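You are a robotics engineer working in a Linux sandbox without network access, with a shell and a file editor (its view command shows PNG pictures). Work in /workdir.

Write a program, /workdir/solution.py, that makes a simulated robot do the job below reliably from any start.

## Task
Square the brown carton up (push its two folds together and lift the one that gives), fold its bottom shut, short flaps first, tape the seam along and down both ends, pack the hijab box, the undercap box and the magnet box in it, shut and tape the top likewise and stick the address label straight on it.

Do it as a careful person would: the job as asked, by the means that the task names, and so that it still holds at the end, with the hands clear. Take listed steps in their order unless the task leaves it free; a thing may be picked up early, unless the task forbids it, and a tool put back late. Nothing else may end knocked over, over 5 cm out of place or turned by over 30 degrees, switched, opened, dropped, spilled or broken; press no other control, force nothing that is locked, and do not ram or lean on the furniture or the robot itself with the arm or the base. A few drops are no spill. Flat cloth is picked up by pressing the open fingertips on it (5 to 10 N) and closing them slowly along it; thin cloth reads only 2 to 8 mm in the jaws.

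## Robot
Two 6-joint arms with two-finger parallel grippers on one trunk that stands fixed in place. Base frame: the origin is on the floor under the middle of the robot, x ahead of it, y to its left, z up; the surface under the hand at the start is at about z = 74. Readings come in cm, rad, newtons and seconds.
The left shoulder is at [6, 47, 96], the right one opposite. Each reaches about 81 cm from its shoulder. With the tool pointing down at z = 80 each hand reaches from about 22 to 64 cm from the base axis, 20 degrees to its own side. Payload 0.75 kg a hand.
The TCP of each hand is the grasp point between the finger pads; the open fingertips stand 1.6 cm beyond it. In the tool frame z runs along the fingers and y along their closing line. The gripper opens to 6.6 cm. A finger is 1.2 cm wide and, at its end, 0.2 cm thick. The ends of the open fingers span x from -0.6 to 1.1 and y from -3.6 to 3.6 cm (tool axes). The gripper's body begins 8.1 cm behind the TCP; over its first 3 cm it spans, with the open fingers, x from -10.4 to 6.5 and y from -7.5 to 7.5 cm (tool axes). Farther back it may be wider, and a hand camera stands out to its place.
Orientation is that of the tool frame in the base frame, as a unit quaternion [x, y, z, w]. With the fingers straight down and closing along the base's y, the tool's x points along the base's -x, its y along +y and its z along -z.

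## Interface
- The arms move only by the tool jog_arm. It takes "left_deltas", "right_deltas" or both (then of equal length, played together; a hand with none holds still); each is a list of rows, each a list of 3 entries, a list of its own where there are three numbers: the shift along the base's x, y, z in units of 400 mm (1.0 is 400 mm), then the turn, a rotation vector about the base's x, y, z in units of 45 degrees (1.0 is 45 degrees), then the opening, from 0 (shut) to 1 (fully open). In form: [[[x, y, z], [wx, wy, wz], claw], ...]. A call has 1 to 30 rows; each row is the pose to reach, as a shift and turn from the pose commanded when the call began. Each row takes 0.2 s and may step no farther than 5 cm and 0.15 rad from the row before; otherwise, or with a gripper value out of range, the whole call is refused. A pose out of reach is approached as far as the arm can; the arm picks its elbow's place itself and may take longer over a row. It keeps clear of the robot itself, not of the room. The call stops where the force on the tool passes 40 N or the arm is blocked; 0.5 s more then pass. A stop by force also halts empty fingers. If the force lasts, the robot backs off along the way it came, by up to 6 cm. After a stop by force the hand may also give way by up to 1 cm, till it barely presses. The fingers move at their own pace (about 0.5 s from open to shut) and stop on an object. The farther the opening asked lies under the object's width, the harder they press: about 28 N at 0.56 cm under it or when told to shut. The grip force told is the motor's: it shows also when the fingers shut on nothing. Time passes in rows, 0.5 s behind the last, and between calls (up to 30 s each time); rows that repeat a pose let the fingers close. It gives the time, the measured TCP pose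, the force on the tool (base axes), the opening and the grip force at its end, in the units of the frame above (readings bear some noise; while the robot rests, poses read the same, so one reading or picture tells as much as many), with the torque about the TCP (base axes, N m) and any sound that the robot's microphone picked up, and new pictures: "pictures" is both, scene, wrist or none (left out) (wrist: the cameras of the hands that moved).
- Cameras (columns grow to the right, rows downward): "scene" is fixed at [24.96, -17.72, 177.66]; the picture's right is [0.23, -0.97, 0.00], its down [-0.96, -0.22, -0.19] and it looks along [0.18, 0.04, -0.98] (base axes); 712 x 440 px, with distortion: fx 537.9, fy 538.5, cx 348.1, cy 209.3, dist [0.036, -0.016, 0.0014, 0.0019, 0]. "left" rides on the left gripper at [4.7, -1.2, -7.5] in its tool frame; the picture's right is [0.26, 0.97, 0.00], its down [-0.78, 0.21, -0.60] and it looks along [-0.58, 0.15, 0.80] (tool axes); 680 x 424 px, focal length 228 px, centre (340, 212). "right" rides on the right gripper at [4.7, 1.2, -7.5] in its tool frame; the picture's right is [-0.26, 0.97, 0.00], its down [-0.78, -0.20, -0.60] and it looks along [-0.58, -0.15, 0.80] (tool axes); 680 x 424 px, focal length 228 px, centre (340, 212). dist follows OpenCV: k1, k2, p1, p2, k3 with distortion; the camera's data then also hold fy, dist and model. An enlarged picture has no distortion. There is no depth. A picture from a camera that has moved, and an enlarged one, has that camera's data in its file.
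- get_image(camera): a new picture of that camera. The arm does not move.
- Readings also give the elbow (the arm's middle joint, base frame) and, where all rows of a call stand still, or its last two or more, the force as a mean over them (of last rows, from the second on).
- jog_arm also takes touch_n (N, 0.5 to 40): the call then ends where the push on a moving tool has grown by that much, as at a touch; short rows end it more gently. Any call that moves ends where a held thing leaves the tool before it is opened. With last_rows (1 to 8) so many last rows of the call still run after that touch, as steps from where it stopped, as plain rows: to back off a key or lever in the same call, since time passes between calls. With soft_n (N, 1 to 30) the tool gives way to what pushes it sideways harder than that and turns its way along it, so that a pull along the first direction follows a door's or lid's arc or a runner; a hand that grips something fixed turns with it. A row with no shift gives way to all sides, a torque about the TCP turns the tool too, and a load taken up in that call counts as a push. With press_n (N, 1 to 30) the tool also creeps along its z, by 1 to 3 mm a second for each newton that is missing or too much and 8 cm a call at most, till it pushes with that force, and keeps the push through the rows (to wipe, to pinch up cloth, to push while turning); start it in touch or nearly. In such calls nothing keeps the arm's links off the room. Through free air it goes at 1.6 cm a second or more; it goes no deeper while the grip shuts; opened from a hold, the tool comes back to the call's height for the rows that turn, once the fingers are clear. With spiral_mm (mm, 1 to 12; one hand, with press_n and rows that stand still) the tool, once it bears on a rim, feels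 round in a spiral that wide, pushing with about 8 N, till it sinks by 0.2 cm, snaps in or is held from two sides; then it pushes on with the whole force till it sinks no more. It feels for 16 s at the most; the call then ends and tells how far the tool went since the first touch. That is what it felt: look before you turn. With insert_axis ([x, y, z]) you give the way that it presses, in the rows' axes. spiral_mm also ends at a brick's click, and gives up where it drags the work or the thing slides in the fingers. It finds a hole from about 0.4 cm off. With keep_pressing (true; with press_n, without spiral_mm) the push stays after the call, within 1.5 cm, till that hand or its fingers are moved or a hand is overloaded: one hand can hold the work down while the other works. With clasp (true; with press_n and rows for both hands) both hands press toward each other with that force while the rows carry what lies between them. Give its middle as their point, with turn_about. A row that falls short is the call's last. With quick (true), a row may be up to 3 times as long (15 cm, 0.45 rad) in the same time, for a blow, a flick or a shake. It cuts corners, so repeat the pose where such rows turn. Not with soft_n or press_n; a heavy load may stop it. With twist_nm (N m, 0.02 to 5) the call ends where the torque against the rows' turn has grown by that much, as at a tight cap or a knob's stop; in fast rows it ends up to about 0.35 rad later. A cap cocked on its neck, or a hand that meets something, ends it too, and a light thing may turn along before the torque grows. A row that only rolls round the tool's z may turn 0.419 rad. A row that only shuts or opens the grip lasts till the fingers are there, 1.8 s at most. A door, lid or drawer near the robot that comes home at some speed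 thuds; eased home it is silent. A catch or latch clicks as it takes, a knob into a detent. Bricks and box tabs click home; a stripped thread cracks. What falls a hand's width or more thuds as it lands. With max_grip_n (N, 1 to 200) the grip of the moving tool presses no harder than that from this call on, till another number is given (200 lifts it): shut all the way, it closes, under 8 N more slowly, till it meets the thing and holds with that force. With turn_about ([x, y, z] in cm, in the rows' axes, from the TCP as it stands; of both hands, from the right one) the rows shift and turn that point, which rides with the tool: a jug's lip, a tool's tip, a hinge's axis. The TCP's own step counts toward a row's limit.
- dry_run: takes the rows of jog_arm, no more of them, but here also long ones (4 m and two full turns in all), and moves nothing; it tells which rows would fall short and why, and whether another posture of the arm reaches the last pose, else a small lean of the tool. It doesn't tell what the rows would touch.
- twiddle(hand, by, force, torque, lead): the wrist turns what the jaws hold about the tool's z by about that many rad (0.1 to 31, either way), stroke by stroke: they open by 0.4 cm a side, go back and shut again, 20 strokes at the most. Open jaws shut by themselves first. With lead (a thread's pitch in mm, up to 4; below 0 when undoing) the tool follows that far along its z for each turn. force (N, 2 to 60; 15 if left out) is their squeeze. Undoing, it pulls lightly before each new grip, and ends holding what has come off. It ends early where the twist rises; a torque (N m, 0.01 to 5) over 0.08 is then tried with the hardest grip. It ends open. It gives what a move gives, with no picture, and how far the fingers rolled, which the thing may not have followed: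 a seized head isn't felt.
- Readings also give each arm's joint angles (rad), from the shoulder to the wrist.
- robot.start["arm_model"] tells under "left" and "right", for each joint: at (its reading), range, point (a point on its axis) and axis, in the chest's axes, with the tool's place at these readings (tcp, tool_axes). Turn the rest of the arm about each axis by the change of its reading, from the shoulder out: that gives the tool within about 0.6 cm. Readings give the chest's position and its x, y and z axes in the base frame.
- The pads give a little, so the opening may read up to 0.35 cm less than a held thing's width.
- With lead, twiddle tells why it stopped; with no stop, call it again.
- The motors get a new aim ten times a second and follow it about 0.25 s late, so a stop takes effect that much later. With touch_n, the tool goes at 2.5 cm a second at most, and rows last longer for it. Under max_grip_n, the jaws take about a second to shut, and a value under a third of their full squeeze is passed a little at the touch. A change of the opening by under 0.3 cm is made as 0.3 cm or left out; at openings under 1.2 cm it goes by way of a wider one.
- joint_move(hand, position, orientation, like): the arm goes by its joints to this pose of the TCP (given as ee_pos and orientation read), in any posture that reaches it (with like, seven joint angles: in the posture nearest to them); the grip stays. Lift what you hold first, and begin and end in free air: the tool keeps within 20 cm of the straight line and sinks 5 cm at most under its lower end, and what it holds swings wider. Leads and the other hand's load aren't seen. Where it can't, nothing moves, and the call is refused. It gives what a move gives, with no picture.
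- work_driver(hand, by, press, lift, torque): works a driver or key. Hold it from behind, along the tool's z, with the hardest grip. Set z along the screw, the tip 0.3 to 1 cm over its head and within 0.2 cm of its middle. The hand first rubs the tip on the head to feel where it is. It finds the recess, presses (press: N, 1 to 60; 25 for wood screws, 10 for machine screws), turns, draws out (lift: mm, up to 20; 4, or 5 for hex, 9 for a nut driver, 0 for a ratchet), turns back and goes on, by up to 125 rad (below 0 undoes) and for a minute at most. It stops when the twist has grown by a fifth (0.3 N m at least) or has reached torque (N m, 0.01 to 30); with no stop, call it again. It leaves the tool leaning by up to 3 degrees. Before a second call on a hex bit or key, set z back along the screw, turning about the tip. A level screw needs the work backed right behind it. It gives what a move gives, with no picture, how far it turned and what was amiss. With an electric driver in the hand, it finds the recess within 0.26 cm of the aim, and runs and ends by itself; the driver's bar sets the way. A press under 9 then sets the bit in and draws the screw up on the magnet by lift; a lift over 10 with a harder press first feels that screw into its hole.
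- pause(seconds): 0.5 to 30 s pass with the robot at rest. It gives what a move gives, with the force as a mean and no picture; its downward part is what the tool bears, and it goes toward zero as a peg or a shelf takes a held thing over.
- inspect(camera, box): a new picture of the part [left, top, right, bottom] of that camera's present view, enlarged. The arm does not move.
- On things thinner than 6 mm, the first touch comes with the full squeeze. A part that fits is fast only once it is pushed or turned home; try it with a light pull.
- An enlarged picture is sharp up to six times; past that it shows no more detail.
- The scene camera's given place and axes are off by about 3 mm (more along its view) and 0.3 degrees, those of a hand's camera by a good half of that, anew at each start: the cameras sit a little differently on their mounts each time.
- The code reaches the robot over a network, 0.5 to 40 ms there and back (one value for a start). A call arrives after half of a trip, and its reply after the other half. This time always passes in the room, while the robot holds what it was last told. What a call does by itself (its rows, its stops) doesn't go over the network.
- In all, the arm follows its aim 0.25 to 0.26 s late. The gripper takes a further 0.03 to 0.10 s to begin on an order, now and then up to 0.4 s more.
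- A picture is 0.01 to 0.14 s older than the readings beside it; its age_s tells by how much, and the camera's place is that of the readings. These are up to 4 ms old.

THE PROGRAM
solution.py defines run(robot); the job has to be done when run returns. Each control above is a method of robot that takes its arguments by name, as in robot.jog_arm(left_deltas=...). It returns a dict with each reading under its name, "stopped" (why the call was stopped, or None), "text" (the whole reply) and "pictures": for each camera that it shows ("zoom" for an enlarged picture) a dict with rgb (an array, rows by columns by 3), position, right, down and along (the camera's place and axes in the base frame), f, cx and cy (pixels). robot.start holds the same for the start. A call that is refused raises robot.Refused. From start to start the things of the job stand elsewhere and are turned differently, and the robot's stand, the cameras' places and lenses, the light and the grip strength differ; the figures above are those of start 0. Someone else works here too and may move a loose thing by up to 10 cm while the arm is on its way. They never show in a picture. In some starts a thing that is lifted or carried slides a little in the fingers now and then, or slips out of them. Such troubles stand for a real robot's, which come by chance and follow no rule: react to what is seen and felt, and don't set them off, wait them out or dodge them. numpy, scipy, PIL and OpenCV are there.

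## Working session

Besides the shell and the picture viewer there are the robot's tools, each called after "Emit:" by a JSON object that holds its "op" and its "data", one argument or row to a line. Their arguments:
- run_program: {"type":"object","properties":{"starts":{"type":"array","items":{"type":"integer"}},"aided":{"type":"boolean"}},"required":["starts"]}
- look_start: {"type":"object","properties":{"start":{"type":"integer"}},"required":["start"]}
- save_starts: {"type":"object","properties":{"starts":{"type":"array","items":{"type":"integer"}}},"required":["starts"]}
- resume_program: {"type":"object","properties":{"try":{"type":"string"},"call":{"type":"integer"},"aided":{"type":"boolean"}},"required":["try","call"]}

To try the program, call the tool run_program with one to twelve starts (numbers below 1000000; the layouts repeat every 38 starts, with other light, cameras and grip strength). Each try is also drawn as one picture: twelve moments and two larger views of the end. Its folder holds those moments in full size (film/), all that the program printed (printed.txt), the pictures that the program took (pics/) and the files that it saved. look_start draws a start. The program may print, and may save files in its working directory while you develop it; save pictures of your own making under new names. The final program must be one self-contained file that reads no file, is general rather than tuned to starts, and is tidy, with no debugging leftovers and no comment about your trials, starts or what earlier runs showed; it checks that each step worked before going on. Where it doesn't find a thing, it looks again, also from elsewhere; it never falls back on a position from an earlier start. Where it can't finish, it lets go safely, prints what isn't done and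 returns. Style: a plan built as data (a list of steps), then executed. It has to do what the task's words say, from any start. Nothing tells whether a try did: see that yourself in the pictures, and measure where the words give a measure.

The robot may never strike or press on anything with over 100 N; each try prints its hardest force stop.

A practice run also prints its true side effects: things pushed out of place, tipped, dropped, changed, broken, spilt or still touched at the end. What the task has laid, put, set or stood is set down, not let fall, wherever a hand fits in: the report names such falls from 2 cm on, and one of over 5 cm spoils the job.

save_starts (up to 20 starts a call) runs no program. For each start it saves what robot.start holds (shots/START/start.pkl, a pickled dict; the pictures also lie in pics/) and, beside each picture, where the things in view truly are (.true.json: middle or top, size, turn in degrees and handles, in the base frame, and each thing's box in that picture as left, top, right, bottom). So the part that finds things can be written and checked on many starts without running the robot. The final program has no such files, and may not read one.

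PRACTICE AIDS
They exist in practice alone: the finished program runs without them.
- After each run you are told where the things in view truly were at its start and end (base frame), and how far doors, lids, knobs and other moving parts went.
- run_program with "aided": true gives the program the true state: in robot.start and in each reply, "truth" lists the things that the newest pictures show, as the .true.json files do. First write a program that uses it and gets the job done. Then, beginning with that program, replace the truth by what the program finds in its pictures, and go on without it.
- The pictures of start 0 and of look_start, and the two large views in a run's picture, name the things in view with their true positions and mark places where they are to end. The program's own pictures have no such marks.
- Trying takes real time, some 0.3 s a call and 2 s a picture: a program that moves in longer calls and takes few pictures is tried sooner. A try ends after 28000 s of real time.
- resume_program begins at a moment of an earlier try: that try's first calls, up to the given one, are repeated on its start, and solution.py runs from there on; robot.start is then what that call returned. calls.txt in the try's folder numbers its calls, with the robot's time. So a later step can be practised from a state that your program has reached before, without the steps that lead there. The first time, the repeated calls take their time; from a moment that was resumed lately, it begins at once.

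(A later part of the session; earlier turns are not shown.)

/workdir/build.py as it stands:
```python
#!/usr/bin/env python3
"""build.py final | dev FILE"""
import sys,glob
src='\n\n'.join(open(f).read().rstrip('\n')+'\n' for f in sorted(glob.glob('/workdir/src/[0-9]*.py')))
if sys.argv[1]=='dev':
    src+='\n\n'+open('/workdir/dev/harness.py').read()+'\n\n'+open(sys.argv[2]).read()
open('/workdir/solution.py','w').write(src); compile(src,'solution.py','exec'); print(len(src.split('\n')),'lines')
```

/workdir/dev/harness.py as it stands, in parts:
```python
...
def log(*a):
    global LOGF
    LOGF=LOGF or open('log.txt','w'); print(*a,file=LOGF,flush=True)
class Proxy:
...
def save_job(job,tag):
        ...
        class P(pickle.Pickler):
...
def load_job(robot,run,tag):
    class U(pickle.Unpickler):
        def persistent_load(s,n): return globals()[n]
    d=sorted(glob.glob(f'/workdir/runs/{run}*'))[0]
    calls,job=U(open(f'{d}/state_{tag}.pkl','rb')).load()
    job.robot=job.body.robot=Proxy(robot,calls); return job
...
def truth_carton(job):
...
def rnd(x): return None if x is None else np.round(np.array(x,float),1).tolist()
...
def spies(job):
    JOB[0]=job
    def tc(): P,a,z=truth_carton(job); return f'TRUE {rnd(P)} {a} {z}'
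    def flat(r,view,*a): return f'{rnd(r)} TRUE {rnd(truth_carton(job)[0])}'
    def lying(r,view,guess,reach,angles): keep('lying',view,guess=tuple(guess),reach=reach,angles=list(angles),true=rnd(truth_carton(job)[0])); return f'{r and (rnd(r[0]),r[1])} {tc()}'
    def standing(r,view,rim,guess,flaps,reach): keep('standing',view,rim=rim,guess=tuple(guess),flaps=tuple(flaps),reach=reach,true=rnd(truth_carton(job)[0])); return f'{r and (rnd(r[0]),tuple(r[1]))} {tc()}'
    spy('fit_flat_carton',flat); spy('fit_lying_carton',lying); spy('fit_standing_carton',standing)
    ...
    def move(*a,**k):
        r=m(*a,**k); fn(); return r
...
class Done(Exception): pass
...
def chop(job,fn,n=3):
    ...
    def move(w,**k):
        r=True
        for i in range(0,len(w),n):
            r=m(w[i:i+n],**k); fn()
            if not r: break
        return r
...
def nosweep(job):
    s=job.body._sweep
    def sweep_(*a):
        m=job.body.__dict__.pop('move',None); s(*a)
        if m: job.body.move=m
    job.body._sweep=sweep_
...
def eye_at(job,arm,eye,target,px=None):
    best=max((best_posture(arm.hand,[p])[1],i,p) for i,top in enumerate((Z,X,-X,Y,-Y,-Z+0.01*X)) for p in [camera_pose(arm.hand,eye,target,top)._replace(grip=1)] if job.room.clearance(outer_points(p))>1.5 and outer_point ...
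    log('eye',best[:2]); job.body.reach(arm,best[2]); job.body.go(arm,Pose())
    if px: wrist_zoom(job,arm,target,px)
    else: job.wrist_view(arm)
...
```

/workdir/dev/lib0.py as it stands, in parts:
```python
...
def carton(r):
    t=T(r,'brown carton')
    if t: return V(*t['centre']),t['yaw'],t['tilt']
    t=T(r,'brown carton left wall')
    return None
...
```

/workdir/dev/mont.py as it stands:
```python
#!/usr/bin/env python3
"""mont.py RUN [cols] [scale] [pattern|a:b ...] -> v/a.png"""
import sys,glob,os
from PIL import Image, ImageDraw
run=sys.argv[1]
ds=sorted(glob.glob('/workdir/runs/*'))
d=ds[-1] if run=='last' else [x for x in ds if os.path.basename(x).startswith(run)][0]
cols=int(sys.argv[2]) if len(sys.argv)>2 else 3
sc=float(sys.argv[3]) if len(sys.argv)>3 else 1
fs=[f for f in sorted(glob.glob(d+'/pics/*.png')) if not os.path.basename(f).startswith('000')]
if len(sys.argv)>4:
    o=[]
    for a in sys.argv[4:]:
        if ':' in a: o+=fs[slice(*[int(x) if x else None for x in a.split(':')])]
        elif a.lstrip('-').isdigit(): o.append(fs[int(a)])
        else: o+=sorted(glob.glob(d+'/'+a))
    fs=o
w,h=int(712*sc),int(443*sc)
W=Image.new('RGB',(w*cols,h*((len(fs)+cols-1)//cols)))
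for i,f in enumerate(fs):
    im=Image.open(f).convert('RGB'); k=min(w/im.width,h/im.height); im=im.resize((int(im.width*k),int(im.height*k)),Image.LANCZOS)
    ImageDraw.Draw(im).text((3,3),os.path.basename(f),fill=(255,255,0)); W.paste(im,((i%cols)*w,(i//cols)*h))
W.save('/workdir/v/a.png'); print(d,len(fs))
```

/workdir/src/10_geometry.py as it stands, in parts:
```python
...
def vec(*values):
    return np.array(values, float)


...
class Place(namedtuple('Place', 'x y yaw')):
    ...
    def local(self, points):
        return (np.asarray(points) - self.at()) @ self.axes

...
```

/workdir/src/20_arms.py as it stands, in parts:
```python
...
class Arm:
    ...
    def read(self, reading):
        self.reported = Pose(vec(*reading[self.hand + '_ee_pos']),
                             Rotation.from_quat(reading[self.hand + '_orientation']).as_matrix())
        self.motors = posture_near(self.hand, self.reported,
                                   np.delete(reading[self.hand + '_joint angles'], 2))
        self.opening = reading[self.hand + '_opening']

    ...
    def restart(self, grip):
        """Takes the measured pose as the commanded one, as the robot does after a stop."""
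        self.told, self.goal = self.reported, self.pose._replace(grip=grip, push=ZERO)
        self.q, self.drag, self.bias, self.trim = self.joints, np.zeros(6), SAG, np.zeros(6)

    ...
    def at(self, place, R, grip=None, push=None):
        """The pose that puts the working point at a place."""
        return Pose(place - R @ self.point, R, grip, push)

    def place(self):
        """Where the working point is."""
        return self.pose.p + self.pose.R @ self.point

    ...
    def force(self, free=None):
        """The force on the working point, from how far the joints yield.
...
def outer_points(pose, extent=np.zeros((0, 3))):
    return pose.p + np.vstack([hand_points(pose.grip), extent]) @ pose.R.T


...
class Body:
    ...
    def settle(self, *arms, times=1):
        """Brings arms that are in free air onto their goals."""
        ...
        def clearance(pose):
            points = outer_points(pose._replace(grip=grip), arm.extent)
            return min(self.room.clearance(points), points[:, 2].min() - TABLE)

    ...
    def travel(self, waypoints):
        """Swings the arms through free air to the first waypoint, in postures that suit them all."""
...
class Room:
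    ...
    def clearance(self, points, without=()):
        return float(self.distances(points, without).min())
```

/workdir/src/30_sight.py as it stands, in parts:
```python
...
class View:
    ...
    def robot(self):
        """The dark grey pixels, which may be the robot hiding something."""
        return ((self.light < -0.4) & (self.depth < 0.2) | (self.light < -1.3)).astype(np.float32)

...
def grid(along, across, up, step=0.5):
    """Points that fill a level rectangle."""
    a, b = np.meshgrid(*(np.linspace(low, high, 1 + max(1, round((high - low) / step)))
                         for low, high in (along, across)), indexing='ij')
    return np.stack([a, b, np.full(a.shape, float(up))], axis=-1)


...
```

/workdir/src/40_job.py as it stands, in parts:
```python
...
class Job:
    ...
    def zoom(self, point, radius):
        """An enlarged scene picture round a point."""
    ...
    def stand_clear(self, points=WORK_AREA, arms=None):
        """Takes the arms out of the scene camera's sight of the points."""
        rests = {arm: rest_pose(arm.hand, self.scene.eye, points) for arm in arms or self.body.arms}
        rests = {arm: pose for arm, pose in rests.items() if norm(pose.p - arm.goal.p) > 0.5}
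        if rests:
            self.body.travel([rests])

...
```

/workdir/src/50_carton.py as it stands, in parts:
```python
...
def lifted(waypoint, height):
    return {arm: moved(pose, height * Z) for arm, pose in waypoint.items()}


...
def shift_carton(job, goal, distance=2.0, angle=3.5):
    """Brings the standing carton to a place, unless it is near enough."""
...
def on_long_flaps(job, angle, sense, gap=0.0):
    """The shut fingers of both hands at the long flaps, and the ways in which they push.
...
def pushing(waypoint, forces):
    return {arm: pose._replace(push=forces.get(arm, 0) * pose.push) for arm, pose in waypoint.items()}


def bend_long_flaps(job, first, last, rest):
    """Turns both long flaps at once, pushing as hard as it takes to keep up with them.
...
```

```bash
cd /workdir && ./lg 103_start2 200 | tail -60
```

```text
/workdir/runs/103_start2
>> 0 find the things call 0 t=0
   flat [36.9 -14.8 -83.5] TRUE [36.6 -14.4 -84]
>> 1 move the boxes out of the way call 60 t=100
   look_closely undercap box [34.9 27 77] exp [35 27.3 79.5] TRUE ([34.7 27.3 75.7] 76 0)
   hold_now slid [-0.1 -0 -0.3] [0 0 0] open 4.85
   look_closely hijab box [52.6 5.5 6.9] exp [53.2 5.5 5] TRUE ([52.5 5.6 75.9] 5 0)
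   hold_now slid [0.1 -0 -0.2] [0 0 0] open 5.38
   look_closely magnet box None exp [38.4 14.3 108.8] TRUE ([38 14.2 75.3] 115 0)
XX call 105 Trouble(the magnet box is no longer where it was) take_box:2123 < make_room:2204
   look_closely magnet box None exp [38.3 14.2 109] TRUE ([38 14.2 75.3] 115 0)
XX call 117 Trouble(the magnet box is no longer where it was) take_box:2123 < make_room:2204
   look_closely magnet box [38.3 14 116.9] exp [38.4 14.2 109.7] TRUE ([38 14.2 75.3] 115 0)
   hold_now slid [-0.4 0 0.1] [0 -18.9 -0] open 4.36
>> 2 square the carton up call 142 t=231
   flat [37.1 -14.8 -84.3] TRUE [36.6 -14.4 -84]
   flat [37 -15 -84.5] TRUE [36.6 -14.4 -84]
   flat [39.8 -12.9 -88.4] TRUE [39.1 -12.7 -88]
   flat [39.8 -12.9 -88.6] TRUE [39.1 -12.7 -88]
   lying ([40.6 -11.1 -88.4] 50) TRUE [40.3 -11.5 -88] {lw: 51 bw: 129} (74.2 0)
   lying ([40.3 -14.1 -85.8] 93) TRUE [40.2 -13.8 -86] {rbf: 0 rw: 93 bw: 87} (74.2 0)
>> 3 stand the carton bottom up call 184 t=326
   lying ([40.5 -14 -86.9] 93) TRUE [40.2 -13.8 -86] {rbf: 0 rw: 93 bw: 87} (74.2 0)
   confirm [-0.1 0.1 0] 1 0.5 0.5
   stand ([38.1 -3.8 -53.7] (0 0 0 0 8)) TRUE [36.9 -3 -52] {rbf: 0 fbf: 1 rw: 81 lw: 81} (86.6 90)
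>> 4 fold the short bottom flaps call 201 t=367
   stand ([38.2 -3.8 -53.7] (0 0 0 0 8)) TRUE [36.9 -3 -52] {rbf: 0 fbf: 1 rw: 81 lw: 81} (86.6 90)
   confirm [0.2 0 0] -1 0.6 0.61
   stand ([37.8 -3.8 -54.7] (0 85 0 85 0)) TRUE [37.3 -3.7 -53] {fbf: -1 rbf: 93 rw: 88 lw: 88} (86.6 90)
>> 5 fold the long bottom flaps call 213 t=419
   stand ([38 -3.7 -54.1] (0 90 0 85 0)) TRUE [37.3 -3.7 -53] {fbf: -1 rbf: 93 rw: 88 lw: 88} (86.6 90)
   confirm [0.1 -0.1 0] -1 0.65 0.65
   stand None TRUE [20.8 44.3 -75] {bbf: 52 bw: 90 rbf: 92 fbf: 52 lbf: 92 rw: 90 lw: 90 btf: 1 ftf: -1} (94.6 44)
   stand None TRUE [21.9 44.7 -78] {bw: 93 bbf: 52 btf: 1 rbf: 91 rw: 87 rtf: 1 lbf: 91 fbf: 52 lw: 87} (76.9 0)
   stand None TRUE [21.9 44.7 -78] {bw: 93 bbf: 52 btf: 1 rbf: 91 rw: 87 rtf: 1 lbf: 91 fbf: 52 lw: 87} (76.9 0)
   stand None TRUE [21.9 44.7 -78] {bw: 93 bbf: 52 btf: 1 rbf: 91 rw: 87 lbf: 91 fbf: 52 lw: 87} (76.9 0)
XX call 240 Trouble(the carton is not to be seen) find:1107 < find_carton:1304 < fold_long_flaps:1692
   stand None TRUE [21.9 44.7 -78] {bw: 93 bbf: 52 btf: 1 rbf: 91 rw: 87 lbf: 91 fbf: 52 lw: 87} (76.9 0)
   stand None TRUE [21.9 44.7 -78] {bw: 93 bbf: 52 btf: 1 rbf: 91 rw: 87 rtf: 1 lbf: 91 fbf: 52 lw: 87} (76.9 0)
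   stand None TRUE [21.9 44.7 -78] {bw: 93 bbf: 52 btf: 1 rbf: 91 rw: 87 rtf: 1 lbf: 91 fbf: 52 lw: 87} (76.9 0)
   stand None TRUE [21.9 44.7 -78] {bw: 93 bbf: 52 btf: 1 rbf: 91 rw: 87 lbf: 91 fbf: 52 lw: 87} (76.9 0)
XX call 251 Trouble(the carton is not to be seen) find:1107 < find_carton:1304 < shift_carton:1577 < fold_long_flaps:1690
   stand None TRUE [21.9 44.7 -78] {bw: 93 bbf: 52 btf: 1 rbf: 91 rw: 87 lbf: 91 fbf: 52 lw: 87} (76.9 0)
   stand None TRUE [21.9 44.7 -78] {bw: 93 bbf: 52 btf: 1 rbf: 91 rw: 87 rtf: 1 lbf: 91 fbf: 52 lw: 87} (76.9 0)
   stand None TRUE [21.9 44.7 -78] {bw: 93 bbf: 52 btf: 1 rbf: 91 rw: 87 rtf: 1 lbf: 91 fbf: 52 lw: 87} (76.9 0)
   stand None TRUE [21.9 44.7 -78] {bw: 93 bbf: 52 btf: 1 rbf: 91 rw: 87 rtf: 1 lbf: 91 fbf: 52 lw: 87} (76.9 0)
XX call 262 Trouble(the carton is not to be seen) find:1107 < find_carton:1304 < shift_carton:1577 < fold_long_flaps:1690
   stand None TRUE [21.9 44.7 -78] {bw: 93 bbf: 52 btf: 1 rbf: 91 rw: 87 rtf: 1 lbf: 91 fbf: 52 lw: 87} (76.9 0)
   stand None TRUE [21.9 44.7 -78] {bw: 93 bbf: 52 btf: 1 rbf: 91 rw: 87 rtf: 1 lbf: 91 fbf: 52 lw: 87} (76.9 0)
   stand None TRUE [21.9 44.7 -78] {bw: 93 bbf: 52 btf: 1 rbf: 91 rw: 87 rtf: 1 lbf: 91 fbf: 52 lw: 87} (76.9 0)
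   stand None TRUE [21.9 44.7 -78] {bw: 93 bbf: 52 btf: 1 rbf: 91 rw: 87 rtf: 1 lbf: 91 fbf: 52 lw: 87} (76.9 0)
XX call 273 Trouble(the carton is not to be seen) find:1107 < find_carton:1304 < shift_carton:1577 < fold_long_flaps:1690
END [fold the long bottom flaps] 531.4
```

```bash
cd /workdir && cat > dev/r5.py <<'EOF'
def run(robot):
    job=load_job(robot,'103_start2','s5'); spies(job)
    shift_carton(job, job.standing, 3, 5)
    bend_long_flaps(job, min(job.flaps.near, job.flaps.far, 0), 90, 20)
    def show():
        job.robot.get_image(camera='scene'); P,a,z=truth_carton(job)
        log(job.robot.calls,'L',rnd(job.carton.local(job.left.place())),'R',rnd(job.carton.local(job.right.place())),rnd(P),a,z,'clear',round(job.room.clearance(outer_points(job.left.goal)),1))
    show(); job.robot.get_image(camera='left')
    chop(job,show,3)
    job.stand_clear(job.carton.at(up=job.rim - 3)+grid((-18,18),(-18,18),0,3).reshape(-1,3))
EOF
python build.py dev dev/r5.py
```

```text
2657 lines
```

Emit:
{"op": "resume_program", "data": {
  "try": "103_start2",
  "call": 213,
  "aided": true
}}

```text
start 2: the program ran to its end; ended at 453 s after 26 calls; force stops 0; side effects: rack bracket2 tipped; rack bracket0 was pushed out of place; rack bracket2 was pushed out of place; swap carton front bottom is still touched; picture: runs/107_start2/film.png
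truly, at the start (base frame, cm): brown carton middle [36.6, -14.4, 74.2], turned -84.0 degrees; hijab box middle [52.5, 5.6, 75.9], turned 5.0 degrees; brown carton inside top [32.1, -14.9, 81.8], turned -84.0 degrees; undercap box middle [34.7, 27.3, 75.7], turned 76.0 degrees; magnet box middle [38.0, 14.2, 75.3], turned 115.0 degrees; address label middle [53.0, 20.3, 81.5], turned -111.0 degrees; brown carton left wall middle [36.2, -10.9, 74.8], turned to 2.0 degrees (shut 90.0, open 0.0); brown carton left bottom flap middle [27.8, -11.8, 74.8], turned to 0.0 degrees (shut 90.0, open 0.0); brown carton front bottom flap middle [27.7, -15.3, 74.2], turned to 0.0 degrees (shut 90.0, open 0.0); brown carton left top flap middle [44.7, -10.0, 74.8], turned to 0.0 degrees (shut 90.0, open 0.0); brown carton front top flap middle [45.4, -13.5, 74.2], turned to 0.0 degrees (shut 90.0, open 0.0); brown carton back wall middle [38.1, -29.3, 75.1], turned to 178.0 degrees (shut 90.0, open 0.0); brown carton back bottom flap middle [29.3, -30.2, 75.1], turned to 0.0 degrees (shut 90.0, open 0.0); brown carton back top flap middle [47.0, -28.4, 75.1], turned to 0.0 degrees (shut 90.0, open 0.0); label feeder middle [55.4, 19.3, 77.7], turned -111.0 degrees; rung bracket middle [32.5, 35.5, 76.1], turned -94.0 degrees
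truly, at the end (base frame, cm): brown carton middle [29.1, 25.0, 78.4], turned -67.0 degrees; hijab box middle [30.2, 26.3, 75.9], turned 88.0 degrees; undercap box middle [42.2, 29.0, 75.7], turned -166.0 degrees; magnet box middle [41.1, 20.8, 75.3], turned 164.0 degrees; address label middle [53.0, 20.3, 81.5], turned -111.0 degrees; brown carton back wall middle [30.2, 23.9, 93.6], turned to 92.6 degrees (shut 90.0, open 0.0); brown carton back top flap middle [38.4, 27.4, 93.2], turned to 1.3 degrees (shut 90.0, open 0.0); brown carton left wall middle [25.3, 34.7, 86.6], turned to 87.4 degrees (shut 90.0, open 0.0); brown carton left top flap middle [33.1, 38.1, 86.3], turned to 0.0 degrees (shut 90.0, open 0.0); brown carton left bottom flap middle [22.6, 29.4, 86.4], turned to 91.9 degrees (shut 90.0, open 0.0); brown carton back bottom flap middle [23.2, 21.1, 91.0], turned to 50.9 degrees (shut 90.0, open 0.0); brown carton right bottom flap middle [28.3, 15.9, 86.0], turned to 91.0 degrees (shut 90.0, open 0.0); brown carton front bottom flap middle [22.5, 22.0, 81.7], turned to 52.0 degrees (shut 90.0, open 0.0); brown carton front top flap middle [37.3, 28.5, 78.1], turned to 1.5 degrees (shut 90.0, open 0.0); brown carton right wall middle [34.0, 14.2, 85.4], turned to 87.4 degrees (shut 90.0, open 0.0); brown carton right top flap middle [41.8, 17.5, 85.1], turned to 0.0 degrees (shut 90.0, open 0.0)
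truly, parts that move: brown carton left wall turns from 90 (shut) to 0 (open) degrees: 2 at the start, 2 to 135 on the way, 87.4 at the end; brown carton left bottom flap turns from 90 (shut) to 0 (open) degrees: 0 at the start, 0 to 153.9 on the way, 91.9 at the end; brown carton front bottom flap turns from 90 (shut) to 0 (open) degrees: 0 at the start, -1.5 to 90.4 on the way, 52 at the end; brown carton left top flap turns from 90 (shut) to 0 (open) degrees: 0 at the start, 0 to 0 on the way, 0 at the end; brown carton front top flap turns from 90 (shut) to 0 (open) degrees: 0 at the start, -1.1 to 2.2 on the way, 1.5 at the end; brown carton back wall turns from 90 (shut) to 0 (open) degrees: 178 at the start, 45 to 178 on the way, 92.6 at the end; brown carton back bottom flap turns from 90 (shut) to 0 (open) degrees: 0 at the start, -1.4 to 90.5 on the way, 50.9 at the end; brown carton back top flap turns from 90 (shut) to 0 (open) degrees: 0 at the start, 0 to 3 on the way, 1.3 at the end
```

```bash
cd /workdir && ./lg 107 200; ls runs/107*/pics | grep png | tail -12; python dev/mont.py 107 4 0.45 'pics/*scene.png'
```

```text
/workdir/runs/107_start2
   stand ([38 -3.6 -54.5] (0 90 0 85 0)) TRUE [37.3 -3.7 -53] {fbf: -1 rbf: 93 rw: 88 lw: 88} (86.6 90)
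   confirm [-0 -0.1 0] -1 0.64 0.64
230 L [1.6 7.3 28.5] R [0.3 -7 29.2] [35.4 -5.6 -54] {bbf: 46 bw: 91 rbf: 92 fbf: 53 lbf: 93 rw: 89 lw: 89 btf: 1} (87.7 45) clear 4
233 L [-10.7 11.1 29.9] R [8.9 -11.9 29.2] [31.9 11.6 -64] {bbf: 51 bw: 91 rbf: 92 fbf: 52 lbf: 93 rw: 89 lw: 89 btf: 1} (89.9 36) clear 6
235 L [-23.7 14.1 30.7] R [16.3 -18.6 30] [22.2 22 -67] {bw: 93 btf: 1 bbf: 51 rbf: 91 rw: 87 lbf: 92 lw: 87 fbf: 52 ftf: 2} (78.4 4) clear 14.5
237 L [-36.8 15.5 30.9] R [21.2 -26.7 31] [22.2 22 -67] {bw: 93 btf: 1 lw: 87 bbf: 51 lbf: 92 rbf: 91 fbf: 52 rw: 87 ftf: 2} (78.4 4) clear 21.9
239 L [-38.2 15.6 30.9] R [21.2 -26.7 31] [22.2 22 -67] {bw: 93 btf: 1 lw: 87 lbf: 92 bbf: 51 rbf: 91 fbf: 52 ftf: 2 rw: 87} (78.4 4) clear 21.7
251_zoom.png
252_zoom.png
255_scene.png
270_scene.png
271_left.png
273_scene.png
275_scene.png
277_scene.png
279_scene.png
/workdir/runs/107_start2 6
```

View /workdir/v/a.png

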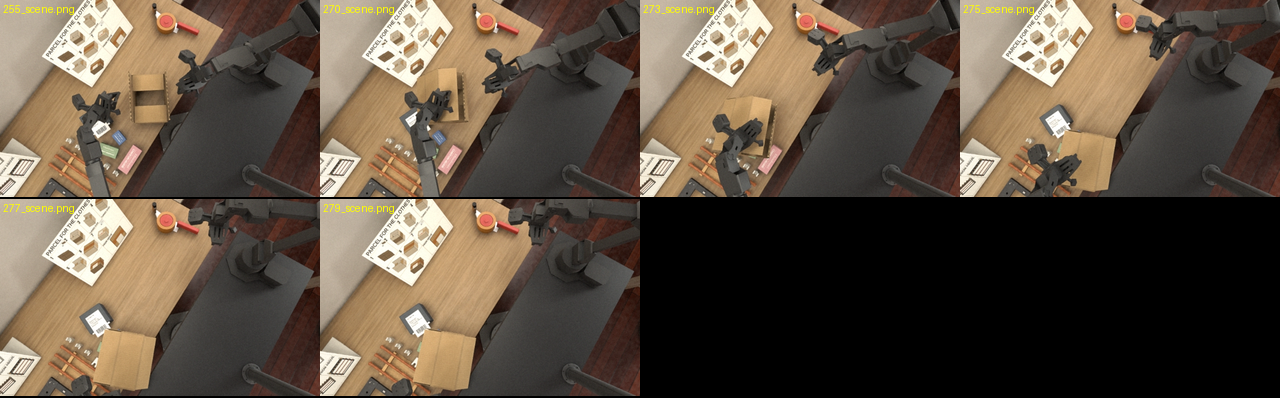

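View /workdir/runs/107_start2/pics/271_left.png

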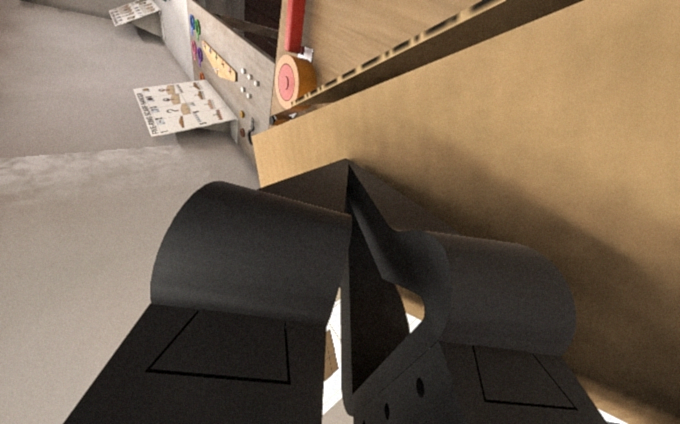

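View /workdir/runs/107_start2/pics/270_scene.png

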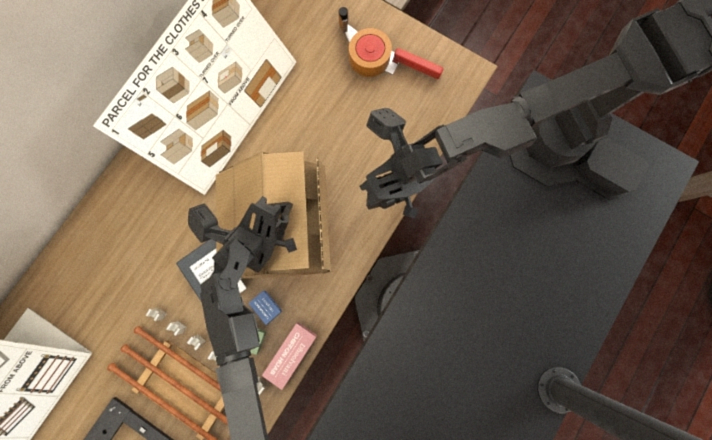

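```bash
cd /workdir && cat > dev/r5.py <<'EOF'
def run(robot):
    job=load_job(robot,'103_start2','s5'); spies(job); nosweep(job)
    shift_carton(job, job.standing, 3, 5)
    def show():
        job.robot.get_image(camera='scene'); P,a,z=truth_carton(job)
        log(job.robot.calls,'L',rnd(job.carton.local(job.left.place())),job.left.opening,rnd(job.left.force()@job.carton.axes),'R',rnd(job.carton.local(job.right.place())),job.right.opening,rnd(P),a,z)
    w=job.body.wait
    def wait(t):
        w(t); show(); job.robot.get_image(camera='left'); job.robot.get_image(camera='right'); job.zoom(job.carton.at(up=18),10); chop(job,lambda:(show(),job.robot.get_image(camera='right')),1)
    job.body.wait=wait
    bend_long_flaps(job, min(job.flaps.near, job.flaps.far, 0), 90, 20)
EOF
python build.py dev dev/r5.py
```

```text
2658 lines
```

Emit:
{"op": "resume_program", "data": {
  "try": "103_start2",
  "call": 213,
  "aided": true
}}

```text
start 2: the program ran to its end; ended at 453 s after 43 calls; force stops 0; side effects: none; picture: runs/108_start2/film.png
truly, at the start (base frame, cm): brown carton middle [36.6, -14.4, 74.2], turned -84.0 degrees; hijab box middle [52.5, 5.6, 75.9], turned 5.0 degrees; brown carton inside top [32.1, -14.9, 81.8], turned -84.0 degrees; undercap box middle [34.7, 27.3, 75.7], turned 76.0 degrees; magnet box middle [38.0, 14.2, 75.3], turned 115.0 degrees; address label middle [53.0, 20.3, 81.5], turned -111.0 degrees; brown carton left wall middle [36.2, -10.9, 74.8], turned to 2.0 degrees (shut 90.0, open 0.0); brown carton left bottom flap middle [27.8, -11.8, 74.8], turned to 0.0 degrees (shut 90.0, open 0.0); brown carton front bottom flap middle [27.7, -15.3, 74.2], turned to 0.0 degrees (shut 90.0, open 0.0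); brown carton left top flap middle [44.7, -10.0, 74.8], turned to 0.0 degrees (shut 90.0, open 0.0); brown carton front top flap middle [45.4, -13.5, 74.2], turned to 0.0 degrees (shut 90.0, open 0.0); brown carton back wall middle [38.1, -29.3, 75.1], turned to 178.0 degrees (shut 90.0, open 0.0); brown carton back bottom flap middle [29.3, -30.2, 75.1], turned to 0.0 degrees (shut 90.0, open 0.0); brown carton back top flap middle [47.0, -28.4, 75.1], turned to 0.0 degrees (shut 90.0, open 0.0); label feeder middle [55.4, 19.3, 77.7], turned -111.0 degrees; rung bracket middle [32.5, 35.5, 76.1], turned -94.0 degrees
truly, at the end (base frame, cm): brown carton middle [31.3, -8.1, 86.6], turned -54.0 degrees; hijab box middle [30.2, 26.4, 75.9], turned 89.0 degrees; brown carton inside top [37.6, -3.7, 91.1], turned -54.0 degrees; undercap box middle [42.2, 29.0, 75.7], turned -166.0 degrees; magnet box middle [41.1, 20.8, 75.3], turned 164.0 degrees; address label middle [53.0, 20.3, 81.5], turned -111.0 degrees; brown carton back bottom flap middle [41.6, -1.3, 94.0], turned to 53.2 degrees (shut 90.0, open 0.0); brown carton front bottom flap middle [33.8, -6.3, 94.0], turned to 53.1 degrees (shut 90.0, open 0.0); brown carton right bottom flap middle [42.1, -9.8, 91.1], turned to 92.7 degrees (shut 90.0, open 0.0); brown carton left bottom flap middle [33.3, 2.1, 91.1], turned to 93.3 degrees (shut 90.0, open 0.0); brown carton back wall middle [44.1, 0.4, 86.6], turned to 91.8 degrees (shut 90.0, open 0.0); brown carton right wall middle [44.2, -12.9, 86.6], turned to 88.2 degrees (shut 90.0, open 0.0); brown carton left wall middle [31.2, 5.3, 86.6], turned to 88.2 degrees (shut 90.0, open 0.0); brown carton front top flap middle [31.3, -8.1, 77.8], turned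 to -0.3 degrees (shut 90.0, open 0.0); brown carton right top flap middle [44.2, -12.9, 78.2], turned to 0.0 degrees (shut 90.0, open 0.0); brown carton left top flap middle [31.2, 5.3, 78.2], turned to -0.0 degrees (shut 90.0, open 0.0)
truly, parts that move: brown carton left wall turns from 90 (shut) to 0 (open) degrees: 2 at the start, 2 to 89.3 on the way, 88.2 at the end; brown carton left bottom flap turns from 90 (shut) to 0 (open) degrees: 0 at the start, 0 to 93.4 on the way, 93.3 at the end; brown carton front bottom flap turns from 90 (shut) to 0 (open) degrees: 0 at the start, -1.4 to 90.5 on the way, 53.1 at the end; brown carton left top flap turns from 90 (shut) to 0 (open) degrees: 0 at the start, 0 to 0 on the way, -0 at the end; brown carton front top flap turns from 90 (shut) to 0 (open) degrees: 0 at the start, -1.8 to 1.6 on the way, -0.3 at the end; brown carton back wall turns from 90 (shut) to 0 (open) degrees: 178 at the start, 90.7 to 178 on the way, 91.8 at the end; brown carton back bottom flap turns from 90 (shut) to 0 (open) degrees: 0 at the start, -1.4 to 90.5 on the way, 53.2 at the end; brown carton back top flap turns from 90 (shut) to 0 (open) degrees: 0 at the start, 0 to 3.2 on the way, 3.2 at the end
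```

```bash
cd /workdir && ./lg 108 200; python dev/mont.py 108 4 0.5 'pics/*[tm].png'
```

```text
/workdir/runs/108_start2
   stand ([38 -3.7 -54.3] (0 90 0 85 0)) TRUE [37.3 -3.7 -53] {fbf: -1 rbf: 93 rw: 88 lw: 88} (86.6 90)
   confirm [0 0.2 0] 0 0.64 0.64
229 L [1.4 3.1 18.1] 0 [-2 1.1 2.5] R [0 -2.2 17.9] 0 [37.6 -3.6 -54] {bbf: 90 fbf: 90 bw: 91 rbf: 93 lbf: 93 rw: 89 lw: 89 btf: 3 ftf: -2} (86.6 90)
234 L [1.5 2.9 18.1] 0 [-1.7 1.1 1.4] R [0 -2.2 17.9] 0 [37.6 -3.6 -54] {bbf: 90 fbf: 90 rbf: 93 bw: 92 lbf: 93 rw: 88 lw: 88 ftf: -2} (86.6 90)
237 L [1.6 2.9 18.8] 0 [-1.3 0.7 0.6] R [0 -2.3 18.9] 0 [37.5 -3.7 -54] {bbf: 83 fbf: 80 rbf: 93 bw: 92 lbf: 93 rw: 88 lw: 88 ftf: -1} (86.6 90)
240 L [1.6 3.1 20] 0 [-2.3 0.5 1.3] R [0.1 -2.7 20.1] 0 [37.5 -3.7 -54] {bbf: 71 fbf: 68 rbf: 93 bw: 92 lbf: 93 rw: 88 lw: 88} (86.6 90)
243 L [1.5 3.5 20.8] 0 [-1 0.1 0.5] R [0.2 -3.4 21] 0 [37.4 -3.7 -54] {bbf: 63 fbf: 57 rbf: 93 bw: 92 lbf: 93 rw: 88 lw: 88} (86.6 90)
246 L [1.6 4.4 21.6] 0 [0.6 0 -0.9] R [0.2 -4.1 21.8] 0 [37.4 -3.7 -54] {bbf: 53 fbf: 53 rbf: 93 bw: 92 lbf: 93 rw: 88 lw: 88} (86.6 90)
249 L [1.6 5.4 22.3] 0 [0.6 0 -0.6] R [0.1 -5.2 22.5] 0 [37.4 -3.7 -54] {bbf: 53 fbf: 53 bw: 92 rbf: 93 lbf: 93 rw: 88 lw: 88} (86.6 90)
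252 L [1.6 6.5 22.8] 0 [0.9 0.1 -0] R [0.2 -6.6 22.8] 0 [37.4 -3.7 -54] {bbf: 53 fbf: 53 bw: 92 rbf: 93 lbf: 93 rw: 88 lw: 88} (86.6 90)
255 L [1.6 7.3 28.7] 0 [3.4 -0 -1.5] R [0.1 -7.2 29.2] 0 [37.4 -3.7 -54] {bbf: 53 fbf: 53 rbf: 93 lbf: 93 bw: 92 rw: 88 lw: 88} (86.6 90)
/workdir/runs/108_start2 13
```

```bash
cd /workdir && grep -n "" runs/107_start2/calls.txt | sed -n '222,234p' | cut -c1-150; cat > dev/r5.py <<'EOF'
def run(robot):
    job=load_job(robot,'103_start2','s5'); spies(job)
    r=job.robot.pause(seconds=0.5); log(r['text'])
    for a in job.body.arms: a.read(r); a.restart(0)
    tip=job.left.place(); P=job.carton
    job.zoom(tip,5)
    for e in(P.at(0,-14,33),P.at(16,-2,30),P.at(22,4,26)):
        eye_at(job,job.right,e,tip,50)
    job.robot.get_image(camera='scene'); log(truth_carton(job),rnd(tip))
    for t in job.robot.newest:
        if 'back bottom' in t['name']: log(t)
EOF
python build.py dev dev/r5.py
```

```text
222:222 431.6 s jog_arm
223:223 432.6 s jog_arm
224:224 433.3 s jog_arm
225:225 434.0 s jog_arm
226:226 434.7 s jog_arm
227:227 435.4 s jog_arm
228:228 445.9 s pause
229:229 449.1 s jog_arm
230:230 449.1 s get_image
231:231 449.1 s get_image
232:232 450.4 s jog_arm
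233:233 450.4 s get_image
234:234 451.5 s jog_arm
2658 lines
```

Emit:
{"op": "resume_program", "data": {
  "try": "107_start2",
  "call": 230,
  "aided": true
}}

```text
start 2: the program crashed; ended at 454 s after 6 calls; force stops 0; side effects: swap carton back bottom is still touched; swap carton back is still touched; picture: runs/109_start2/film.png
truly, at the start (base frame, cm): brown carton middle [36.6, -14.4, 74.2], turned -84.0 degrees; hijab box middle [52.5, 5.6, 75.9], turned 5.0 degrees; brown carton inside top [32.1, -14.9, 81.8], turned -84.0 degrees; undercap box middle [34.7, 27.3, 75.7], turned 76.0 degrees; magnet box middle [38.0, 14.2, 75.3], turned 115.0 degrees; address label middle [53.0, 20.3, 81.5], turned -111.0 degrees; brown carton left wall middle [36.2, -10.9, 74.8], turned to 2.0 degrees (shut 90.0, open 0.0); brown carton left bottom flap middle [27.8, -11.8, 74.8], turned to 0.0 degrees (shut 90.0, open 0.0); brown carton front bottom flap middle [27.7, -15.3, 74.2], turned to 0.0 degrees (shut 90.0, open 0.0); brown carton left top flap middle [44.7, -10.0, 74.8], turned to 0.0 degrees (shut 90.0, open 0.0); brown carton front top flap middle [45.4, -13.5, 74.2], turned to 0.0 degrees (shut 90.0, open 0.0); brown carton back wall middle [38.1, -29.3, 75.1], turned to 178.0 degrees (shut 90.0, open 0.0); brown carton back bottom flap middle [29.3, -30.2, 75.1], turned to 0.0 degrees (shut 90.0, open 0.0); brown carton back top flap middle [47.0, -28.4, 75.1], turned to 0.0 degrees (shut 90.0, open 0.0); label feeder middle [55.4, 19.3, 77.7], turned -111.0 degrees; rung bracket middle [32.5, 35.5, 76.1], turned -94.0 degrees
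truly, at the end (base frame, cm): brown carton middle [41.6, -1.3, 88.0], turned -54.0 degrees; hijab box middle [30.2, 26.4, 75.9], turned 89.0 degrees; undercap box middle [42.2, 29.0, 75.7], turned -166.0 degrees; magnet box middle [41.1, 20.8, 75.3], turned 164.0 degrees; address label middle [53.0, 20.3, 81.5], turned -111.0 degrees; brown carton back bottom flap middle [44.4, 0.7, 102.4], turned to 45.5 degrees (shut 90.0, open 0.0); brown carton back wall middle [50.4, 5.0, 98.9], turned to 91.1 degrees (shut 90.0, open 0.0); brown carton right bottom flap middle [47.8, -5.9, 96.7], turned to 92.3 degrees (shut 90.0, open 0.0); brown carton front bottom flap middle [39.0, -3.0, 95.3], turned to 52.6 degrees (shut 90.0, open 0.0); brown carton left bottom flap middle [39.0, 6.0, 96.4], turned to 92.9 degrees (shut 90.0, open 0.0); brown carton right wall middle [52.6, -7.2, 93.6], turned to 88.9 degrees (shut 90.0, open 0.0); brown carton left wall middle [39.4, 10.9, 93.3], turned to 88.9 degrees (shut 90.0, open 0.0); brown carton back top flap middle [55.5, 8.6, 92.5], turned to 1.3 degrees (shut 90.0, open 0.0); brown carton right top flap middle [57.5, -3.7, 87.6], turned to 0.0 degrees (shut 90.0, open 0.0); brown carton left top flap middle [44.3, 14.4, 87.3], turned to -0.0 degrees (shut 90.0, open 0.0); brown carton front top flap middle [46.7, 2.4, 81.7], turned to -0.7 degrees (shut 90.0, open 0.0)
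truly, parts that move: brown carton left wall turns from 90 (shut) to 0 (open) degrees: 2 at the start, 2 to 88.9 on the way, 88.9 at the end; brown carton left bottom flap turns from 90 (shut) to 0 (open) degrees: 0 at the start, 0 to 93.4 on the way, 92.9 at the end; brown carton front bottom flap turns from 90 (shut) to 0 (open) degrees: 0 at the start, -1.4 to 90.4 on the way, 52.6 at the end; brown carton left top flap turns from 90 (shut) to 0 (open) degrees: 0 at the start, 0 to 0 on the way, -0 at the end; brown carton front top flap turns from 90 (shut) to 0 (open) degrees: 0 at the start, -1.1 to 2.2 on the way, -0.7 at the end; brown carton back wall turns from 90 (shut) to 0 (open) degrees: 178 at the start, 91.1 to 178 on the way, 91.1 at the end; brown carton back bottom flap turns from 90 (shut) to 0 (open) degrees: 0 at the start, -1.4 to 90.5 on the way, 45.5 at the end; brown carton back top flap turns from 90 (shut) to 0 (open) degrees: 0 at the start, 0 to 3 on the way, 1.3 at the end
Traceback (most recent call last):
  File "solution.py", line 2654, in run
    eye_at(job,job.right,e,tip,50)
    ~~~~~~^^^^^^^^^^^^^^^^^^^^^^^^
  File "solution.py", line 2602, in eye_at
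    best=max((best_posture(arm.hand,[p])[1],i,p) for i,top in enumerate((Z,X,-X,Y,-Y,-Z+0.01*X)) for p in [camera_pose(arm.hand,eye,target,top)._replace(grip=1)] if job.room.clearance(outer_points(p))>1.5 and outer_points(p)[:,2].min()>TABLE+1.5)
ValueError: max() iterable argument is empty
```

```bash
cd /workdir && ./lg 109 400; python dev/mont.py 109 2 0.8 'pics/*zoom.png'
```

```text
/workdir/runs/109_start2
time: 450.1
left_ee_pos: [44.67 0.72 103.86]
left_orientation: [-0.052 0.896 -0.44 -0.005]
left_contact_force: [1.6 -1.8 -8.2]
left_mean force: [1.08 -1.68 -7.84]
left_moment: [-0.21 -0.13 0.27]
left_opening: 0
left_gripper_force: 4.7
left_joint angles: [0.677 0.473 0 1.23 0.834 0.929 0.449]
left_elbow: [20.8 35.12 119.99]
right_ee_pos: [32.01 -9.12 104.64]
right_orientation: [0.263 0.92 0.286 0.058]
right_contact_force: [2.6 2.6 -4.4]
right_mean force: [2.07 2.17 -5.73]
right_moment: [0.11 -0.05 0]
right_opening: 0
right_gripper_force: 26.2
right_joint angles: [0.93 -0.021 0 1.756 0.124 0.826 1.428]
right_elbow: [9.19 -42.68 126.11]
chest position: [-0 0 96]
chest axes: [[1 0 0] [0 1 0] [0 0 1]]
eye (np.float64(0.6162999922502442) 0)
/workdir/runs/109_start2 2
```

View /workdir/v/a.png

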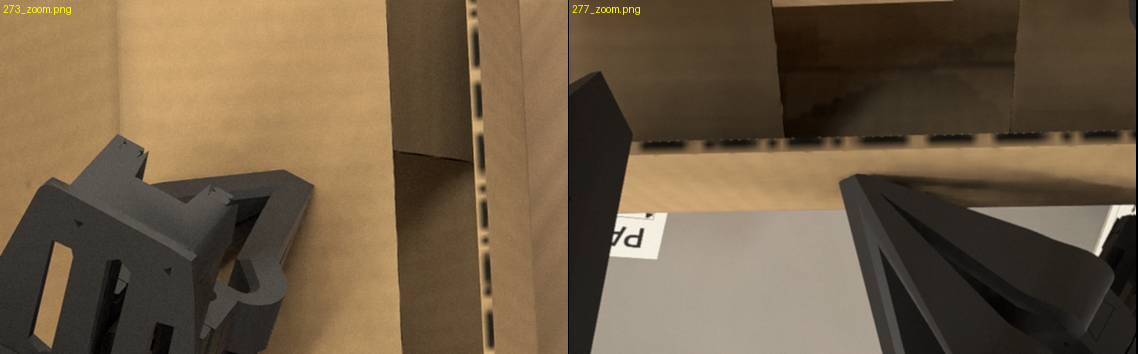

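```bash
cd /workdir && cat > dev/r5.py <<'EOF'
def run(robot):
    job=load_job(robot,'103_start2','s5'); spies(job)
    def show():
        r=job.robot.pause(seconds=0.5); job.robot.get_image(camera='scene'); log(r['left_opening'],r['left_gripper_force'],r['right_gripper_force'],r['left_ee_pos'],truth_carton(job)); return r
    r=show()
    job.zoom(vec(*r['left_ee_pos']),3); job.robot.get_image(camera='left'); job.robot.inspect(camera='left',box=[290,120,410,195])
    job.robot.jog_arm(left_deltas=[[[0,0,0.02*i],[0,0,0],0] for i in(1,2,3,4,5)]); show()
    job.robot.inspect(camera='left',box=[290,120,410,195])
    job.robot.jog_arm(left_deltas=[[[0,0,0.02*i],[0,0,0],0] for i in(1,2,3,4,5)]); show()
    job.robot.inspect(camera='left',box=[290,120,410,195])
    job.robot.jog_arm(left_deltas=[[[0,0,0],[0,0,0],0.08] for i in(1,2,3)]); show()
EOF
python build.py dev dev/r5.py
```

```text
2658 lines
```

Emit:
{"op": "resume_program", "data": {
  "try": "107_start2",
  "call": 228,
  "aided": true
}}

```text
start 2: the program ran to its end; ended at 454 s after 16 calls; force stops 0; side effects: swap carton front bottom is still touched; picture: runs/110_start2/film.png
truly, at the start (base frame, cm): brown carton middle [36.6, -14.4, 74.2], turned -84.0 degrees; hijab box middle [52.5, 5.6, 75.9], turned 5.0 degrees; brown carton inside top [32.1, -14.9, 81.8], turned -84.0 degrees; undercap box middle [34.7, 27.3, 75.7], turned 76.0 degrees; magnet box middle [38.0, 14.2, 75.3], turned 115.0 degrees; address label middle [53.0, 20.3, 81.5], turned -111.0 degrees; brown carton left wall middle [36.2, -10.9, 74.8], turned to 2.0 degrees (shut 90.0, open 0.0); brown carton left bottom flap middle [27.8, -11.8, 74.8], turned to 0.0 degrees (shut 90.0, open 0.0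); brown carton front bottom flap middle [27.7, -15.3, 74.2], turned to 0.0 degrees (shut 90.0, open 0.0); brown carton left top flap middle [44.7, -10.0, 74.8], turned to 0.0 degrees (shut 90.0, open 0.0); brown carton front top flap middle [45.4, -13.5, 74.2], turned to 0.0 degrees (shut 90.0, open 0.0); brown carton back wall middle [38.1, -29.3, 75.1], turned to 178.0 degrees (shut 90.0, open 0.0); brown carton back bottom flap middle [29.3, -30.2, 75.1], turned to 0.0 degrees (shut 90.0, open 0.0); brown carton back top flap middle [47.0, -28.4, 75.1], turned to 0.0 degrees (shut 90.0, open 0.0); label feeder middle [55.4, 19.3, 77.7], turned -111.0 degrees; rung bracket middle [32.5, 35.5, 76.1], turned -94.0 degrees
truly, at the end (base frame, cm): brown carton middle [31.5, -8.0, 86.6], turned -53.0 degrees; hijab box middle [30.2, 26.4, 75.9], turned 89.0 degrees; brown carton inside top [37.6, -3.4, 91.1], turned -53.0 degrees; undercap box middle [42.2, 29.0, 75.7], turned -166.0 degrees; address label middle [53.0, 20.3, 81.5], turned -111.0 degrees; brown carton front bottom flap middle [34.5, -5.7, 91.7], turned to 90.5 degrees (shut 90.0, open 0.0); brown carton back bottom flap middle [41.4, -0.9, 93.9], turned to 54.8 degrees (shut 90.0, open 0.0); brown carton right bottom flap middle [42.2, -9.4, 91.1], turned to 92.7 degrees (shut 90.0, open 0.0); brown carton left bottom flap middle [33.2, 2.3, 91.1], turned to 93.3 degrees (shut 90.0, open 0.0); brown carton back wall middle [43.9, 1.0, 86.6], turned to 91.2 degrees (shut 90.0, open 0.0); brown carton right wall middle [44.4, -12.5, 86.6], turned to 88.8 degrees (shut 90.0, open 0.0); brown carton left wall middle [31.0, 5.4, 86.6], turned to 88.8 degrees (shut 90.0, open 0.0); brown carton front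 top flap middle [31.4, -8.1, 77.8], turned to -1.1 degrees (shut 90.0, open 0.0); brown carton right top flap middle [44.4, -12.5, 78.1], turned to 0.0 degrees (shut 90.0, open 0.0); brown carton left top flap middle [31.0, 5.4, 78.2], turned to -0.0 degrees (shut 90.0, open 0.0); label feeder middle [55.4, 19.3, 77.7], turned -111.0 degrees
truly, parts that move: brown carton left wall turns from 90 (shut) to 0 (open) degrees: 2 at the start, 2 to 88.9 on the way, 88.8 at the end; brown carton left bottom flap turns from 90 (shut) to 0 (open) degrees: 0 at the start, 0 to 93.4 on the way, 93.3 at the end; brown carton front bottom flap turns from 90 (shut) to 0 (open) degrees: 0 at the start, -1.4 to 90.5 on the way, 90.5 at the end; brown carton left top flap turns from 90 (shut) to 0 (open) degrees: 0 at the start, 0 to 0 on the way, -0 at the end; brown carton front top flap turns from 90 (shut) to 0 (open) degrees: 0 at the start, -1.1 to 2.2 on the way, -1.1 at the end; brown carton back wall turns from 90 (shut) to 0 (open) degrees: 178 at the start, 91.1 to 178 on the way, 91.2 at the end; brown carton back bottom flap turns from 90 (shut) to 0 (open) degrees: 0 at the start, -1.4 to 90.5 on the way, 54.8 at the end; brown carton back top flap turns from 90 (shut) to 0 (open) degrees: 0 at the start, 0 to 3 on the way, 2.9 at the end
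```

```bash
cd /workdir && ./lg 110 400; python dev/mont.py 110 2 0.8 'pics/*zoom.png'
```

```text
/workdir/runs/110_start2
0 3.6 25.3 [41.29 -1.64 93.39] (Place(x=np.float64(37.52969810085706) y=np.float64(-3.4562965752020354) yaw=np.float64(-53)) {bbf: 90 fbf: 90 bw: 92 rbf: 93 lbf: 93 rw: 88 lw: 88 ftf: -1} (86.6 90))
0 2.3 25.5 [40.92 -1.33 94.34] (Place(x=np.float64(37.52969810085706) y=np.float64(-3.4562965752020354) yaw=np.float64(-53)) {bbf: 82 fbf: 90 rbf: 93 lbf: 93 bw: 91 rw: 89 lw: 89 ftf: -1} (86.6 90))
0 2.6 26.1 [40.57 -1.74 97.73] (Place(x=np.float64(37.52969810085706) y=np.float64(-3.4562965752020354) yaw=np.float64(-53)) {fbf: 90 bbf: 55 rbf: 93 lbf: 93 bw: 91 rw: 89 lw: 89 ftf: -1} (86.6 90))
0.59 0.1 26.2 [40.53 -1.77 98] (Place(x=np.float64(37.52969810085706) y=np.float64(-3.4562965752020354) yaw=np.float64(-53)) {fbf: 90 bbf: 55 rbf: 93 lbf: 93 bw: 91 rw: 89 lw: 89 ftf: -1} (86.6 90))
/workdir/runs/110_start2 4
```

View /workdir/v/a.png

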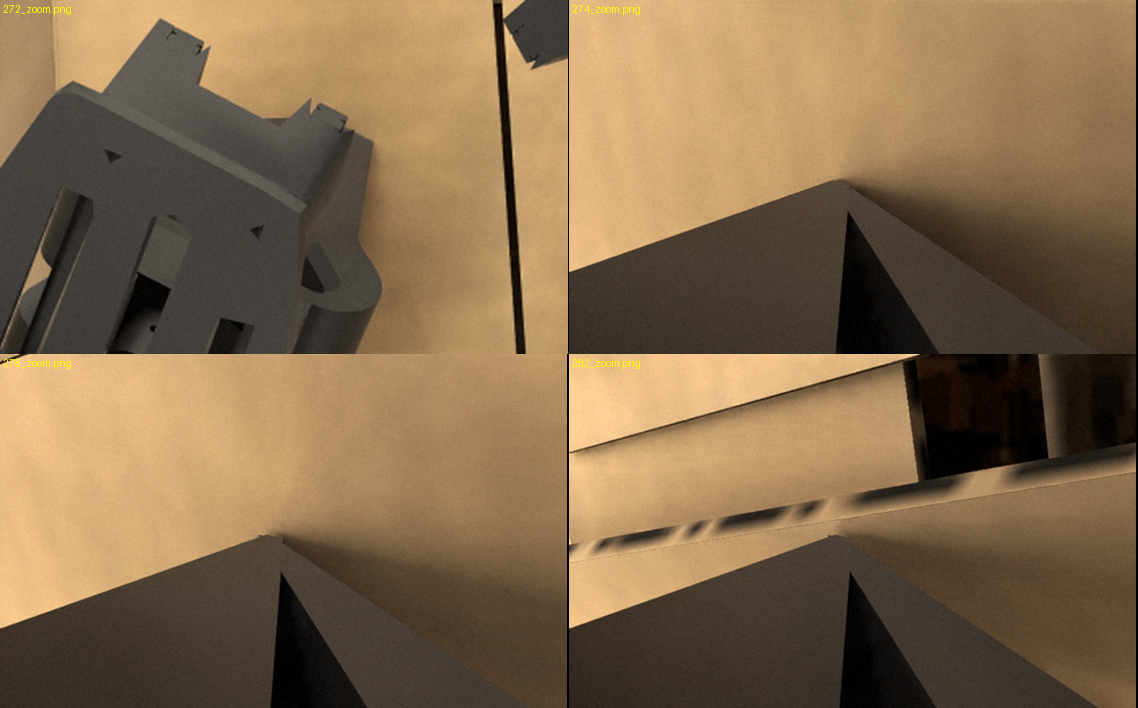

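```bash
cd /workdir && cat > dev/r5.py <<'EOF'
def run(robot):
    job=load_job(robot,'103_start2','s5'); spies(job); body=job.body
    shift_carton(job, job.standing, 3, 5)
    def show(tag):
        job.robot.get_image(camera='scene'); P,a,z=truth_carton(job)
        log(tag,job.robot.calls,'L',rnd(job.carton.local(job.left.place())),'R',rnd(job.carton.local(job.right.place())),rnd(P),{k:v for k,v in a.items() if k in('bbf','fbf')},z); return z,a
    def beside(angle, gap=0.0): return pushing(on_long_flaps(job, angle, 1, gap), {})
    body.travel([lifted(beside(0, 3.5), 6), beside(0, 3.5), beside(0), beside(90)])
    body.move([beside(0, 3.5)]); body.settle(job.left, job.right)
    for k,(F,wait) in enumerate(((5,10),(5,1),(7,1),(7,10),(9,1),(9,10),(10,1),(10,10),(6,10),(8,10),(7,10),(9,10))):
        first=0 if k==0 else 40
        body.move([beside(first, 0.3)], speed=1.5)
        for angle in np.linspace(first+12,90,4): body.move([pushing(on_long_flaps(job, angle, 1), dict.fromkeys(body.arms,F))], speed=1.5, may_stop=True)
        body.wait(wait); show(f'F{F} w{wait} down')
        body.move([beside(angle) for angle in np.linspace(90, 20, 7)], speed=1.5)
        z,a=show('   back')
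        if a.get('bbf',50)<40 or a.get('fbf',50)<40 or (z and z[1]<86):
            job.robot.inspect(camera='left',box=[270,100,430,200]); job.zoom(job.carton.at(up=20),10); save_job(job,'stuck'); return
EOF
python build.py dev dev/r5.py
```

```text
2665 lines
```

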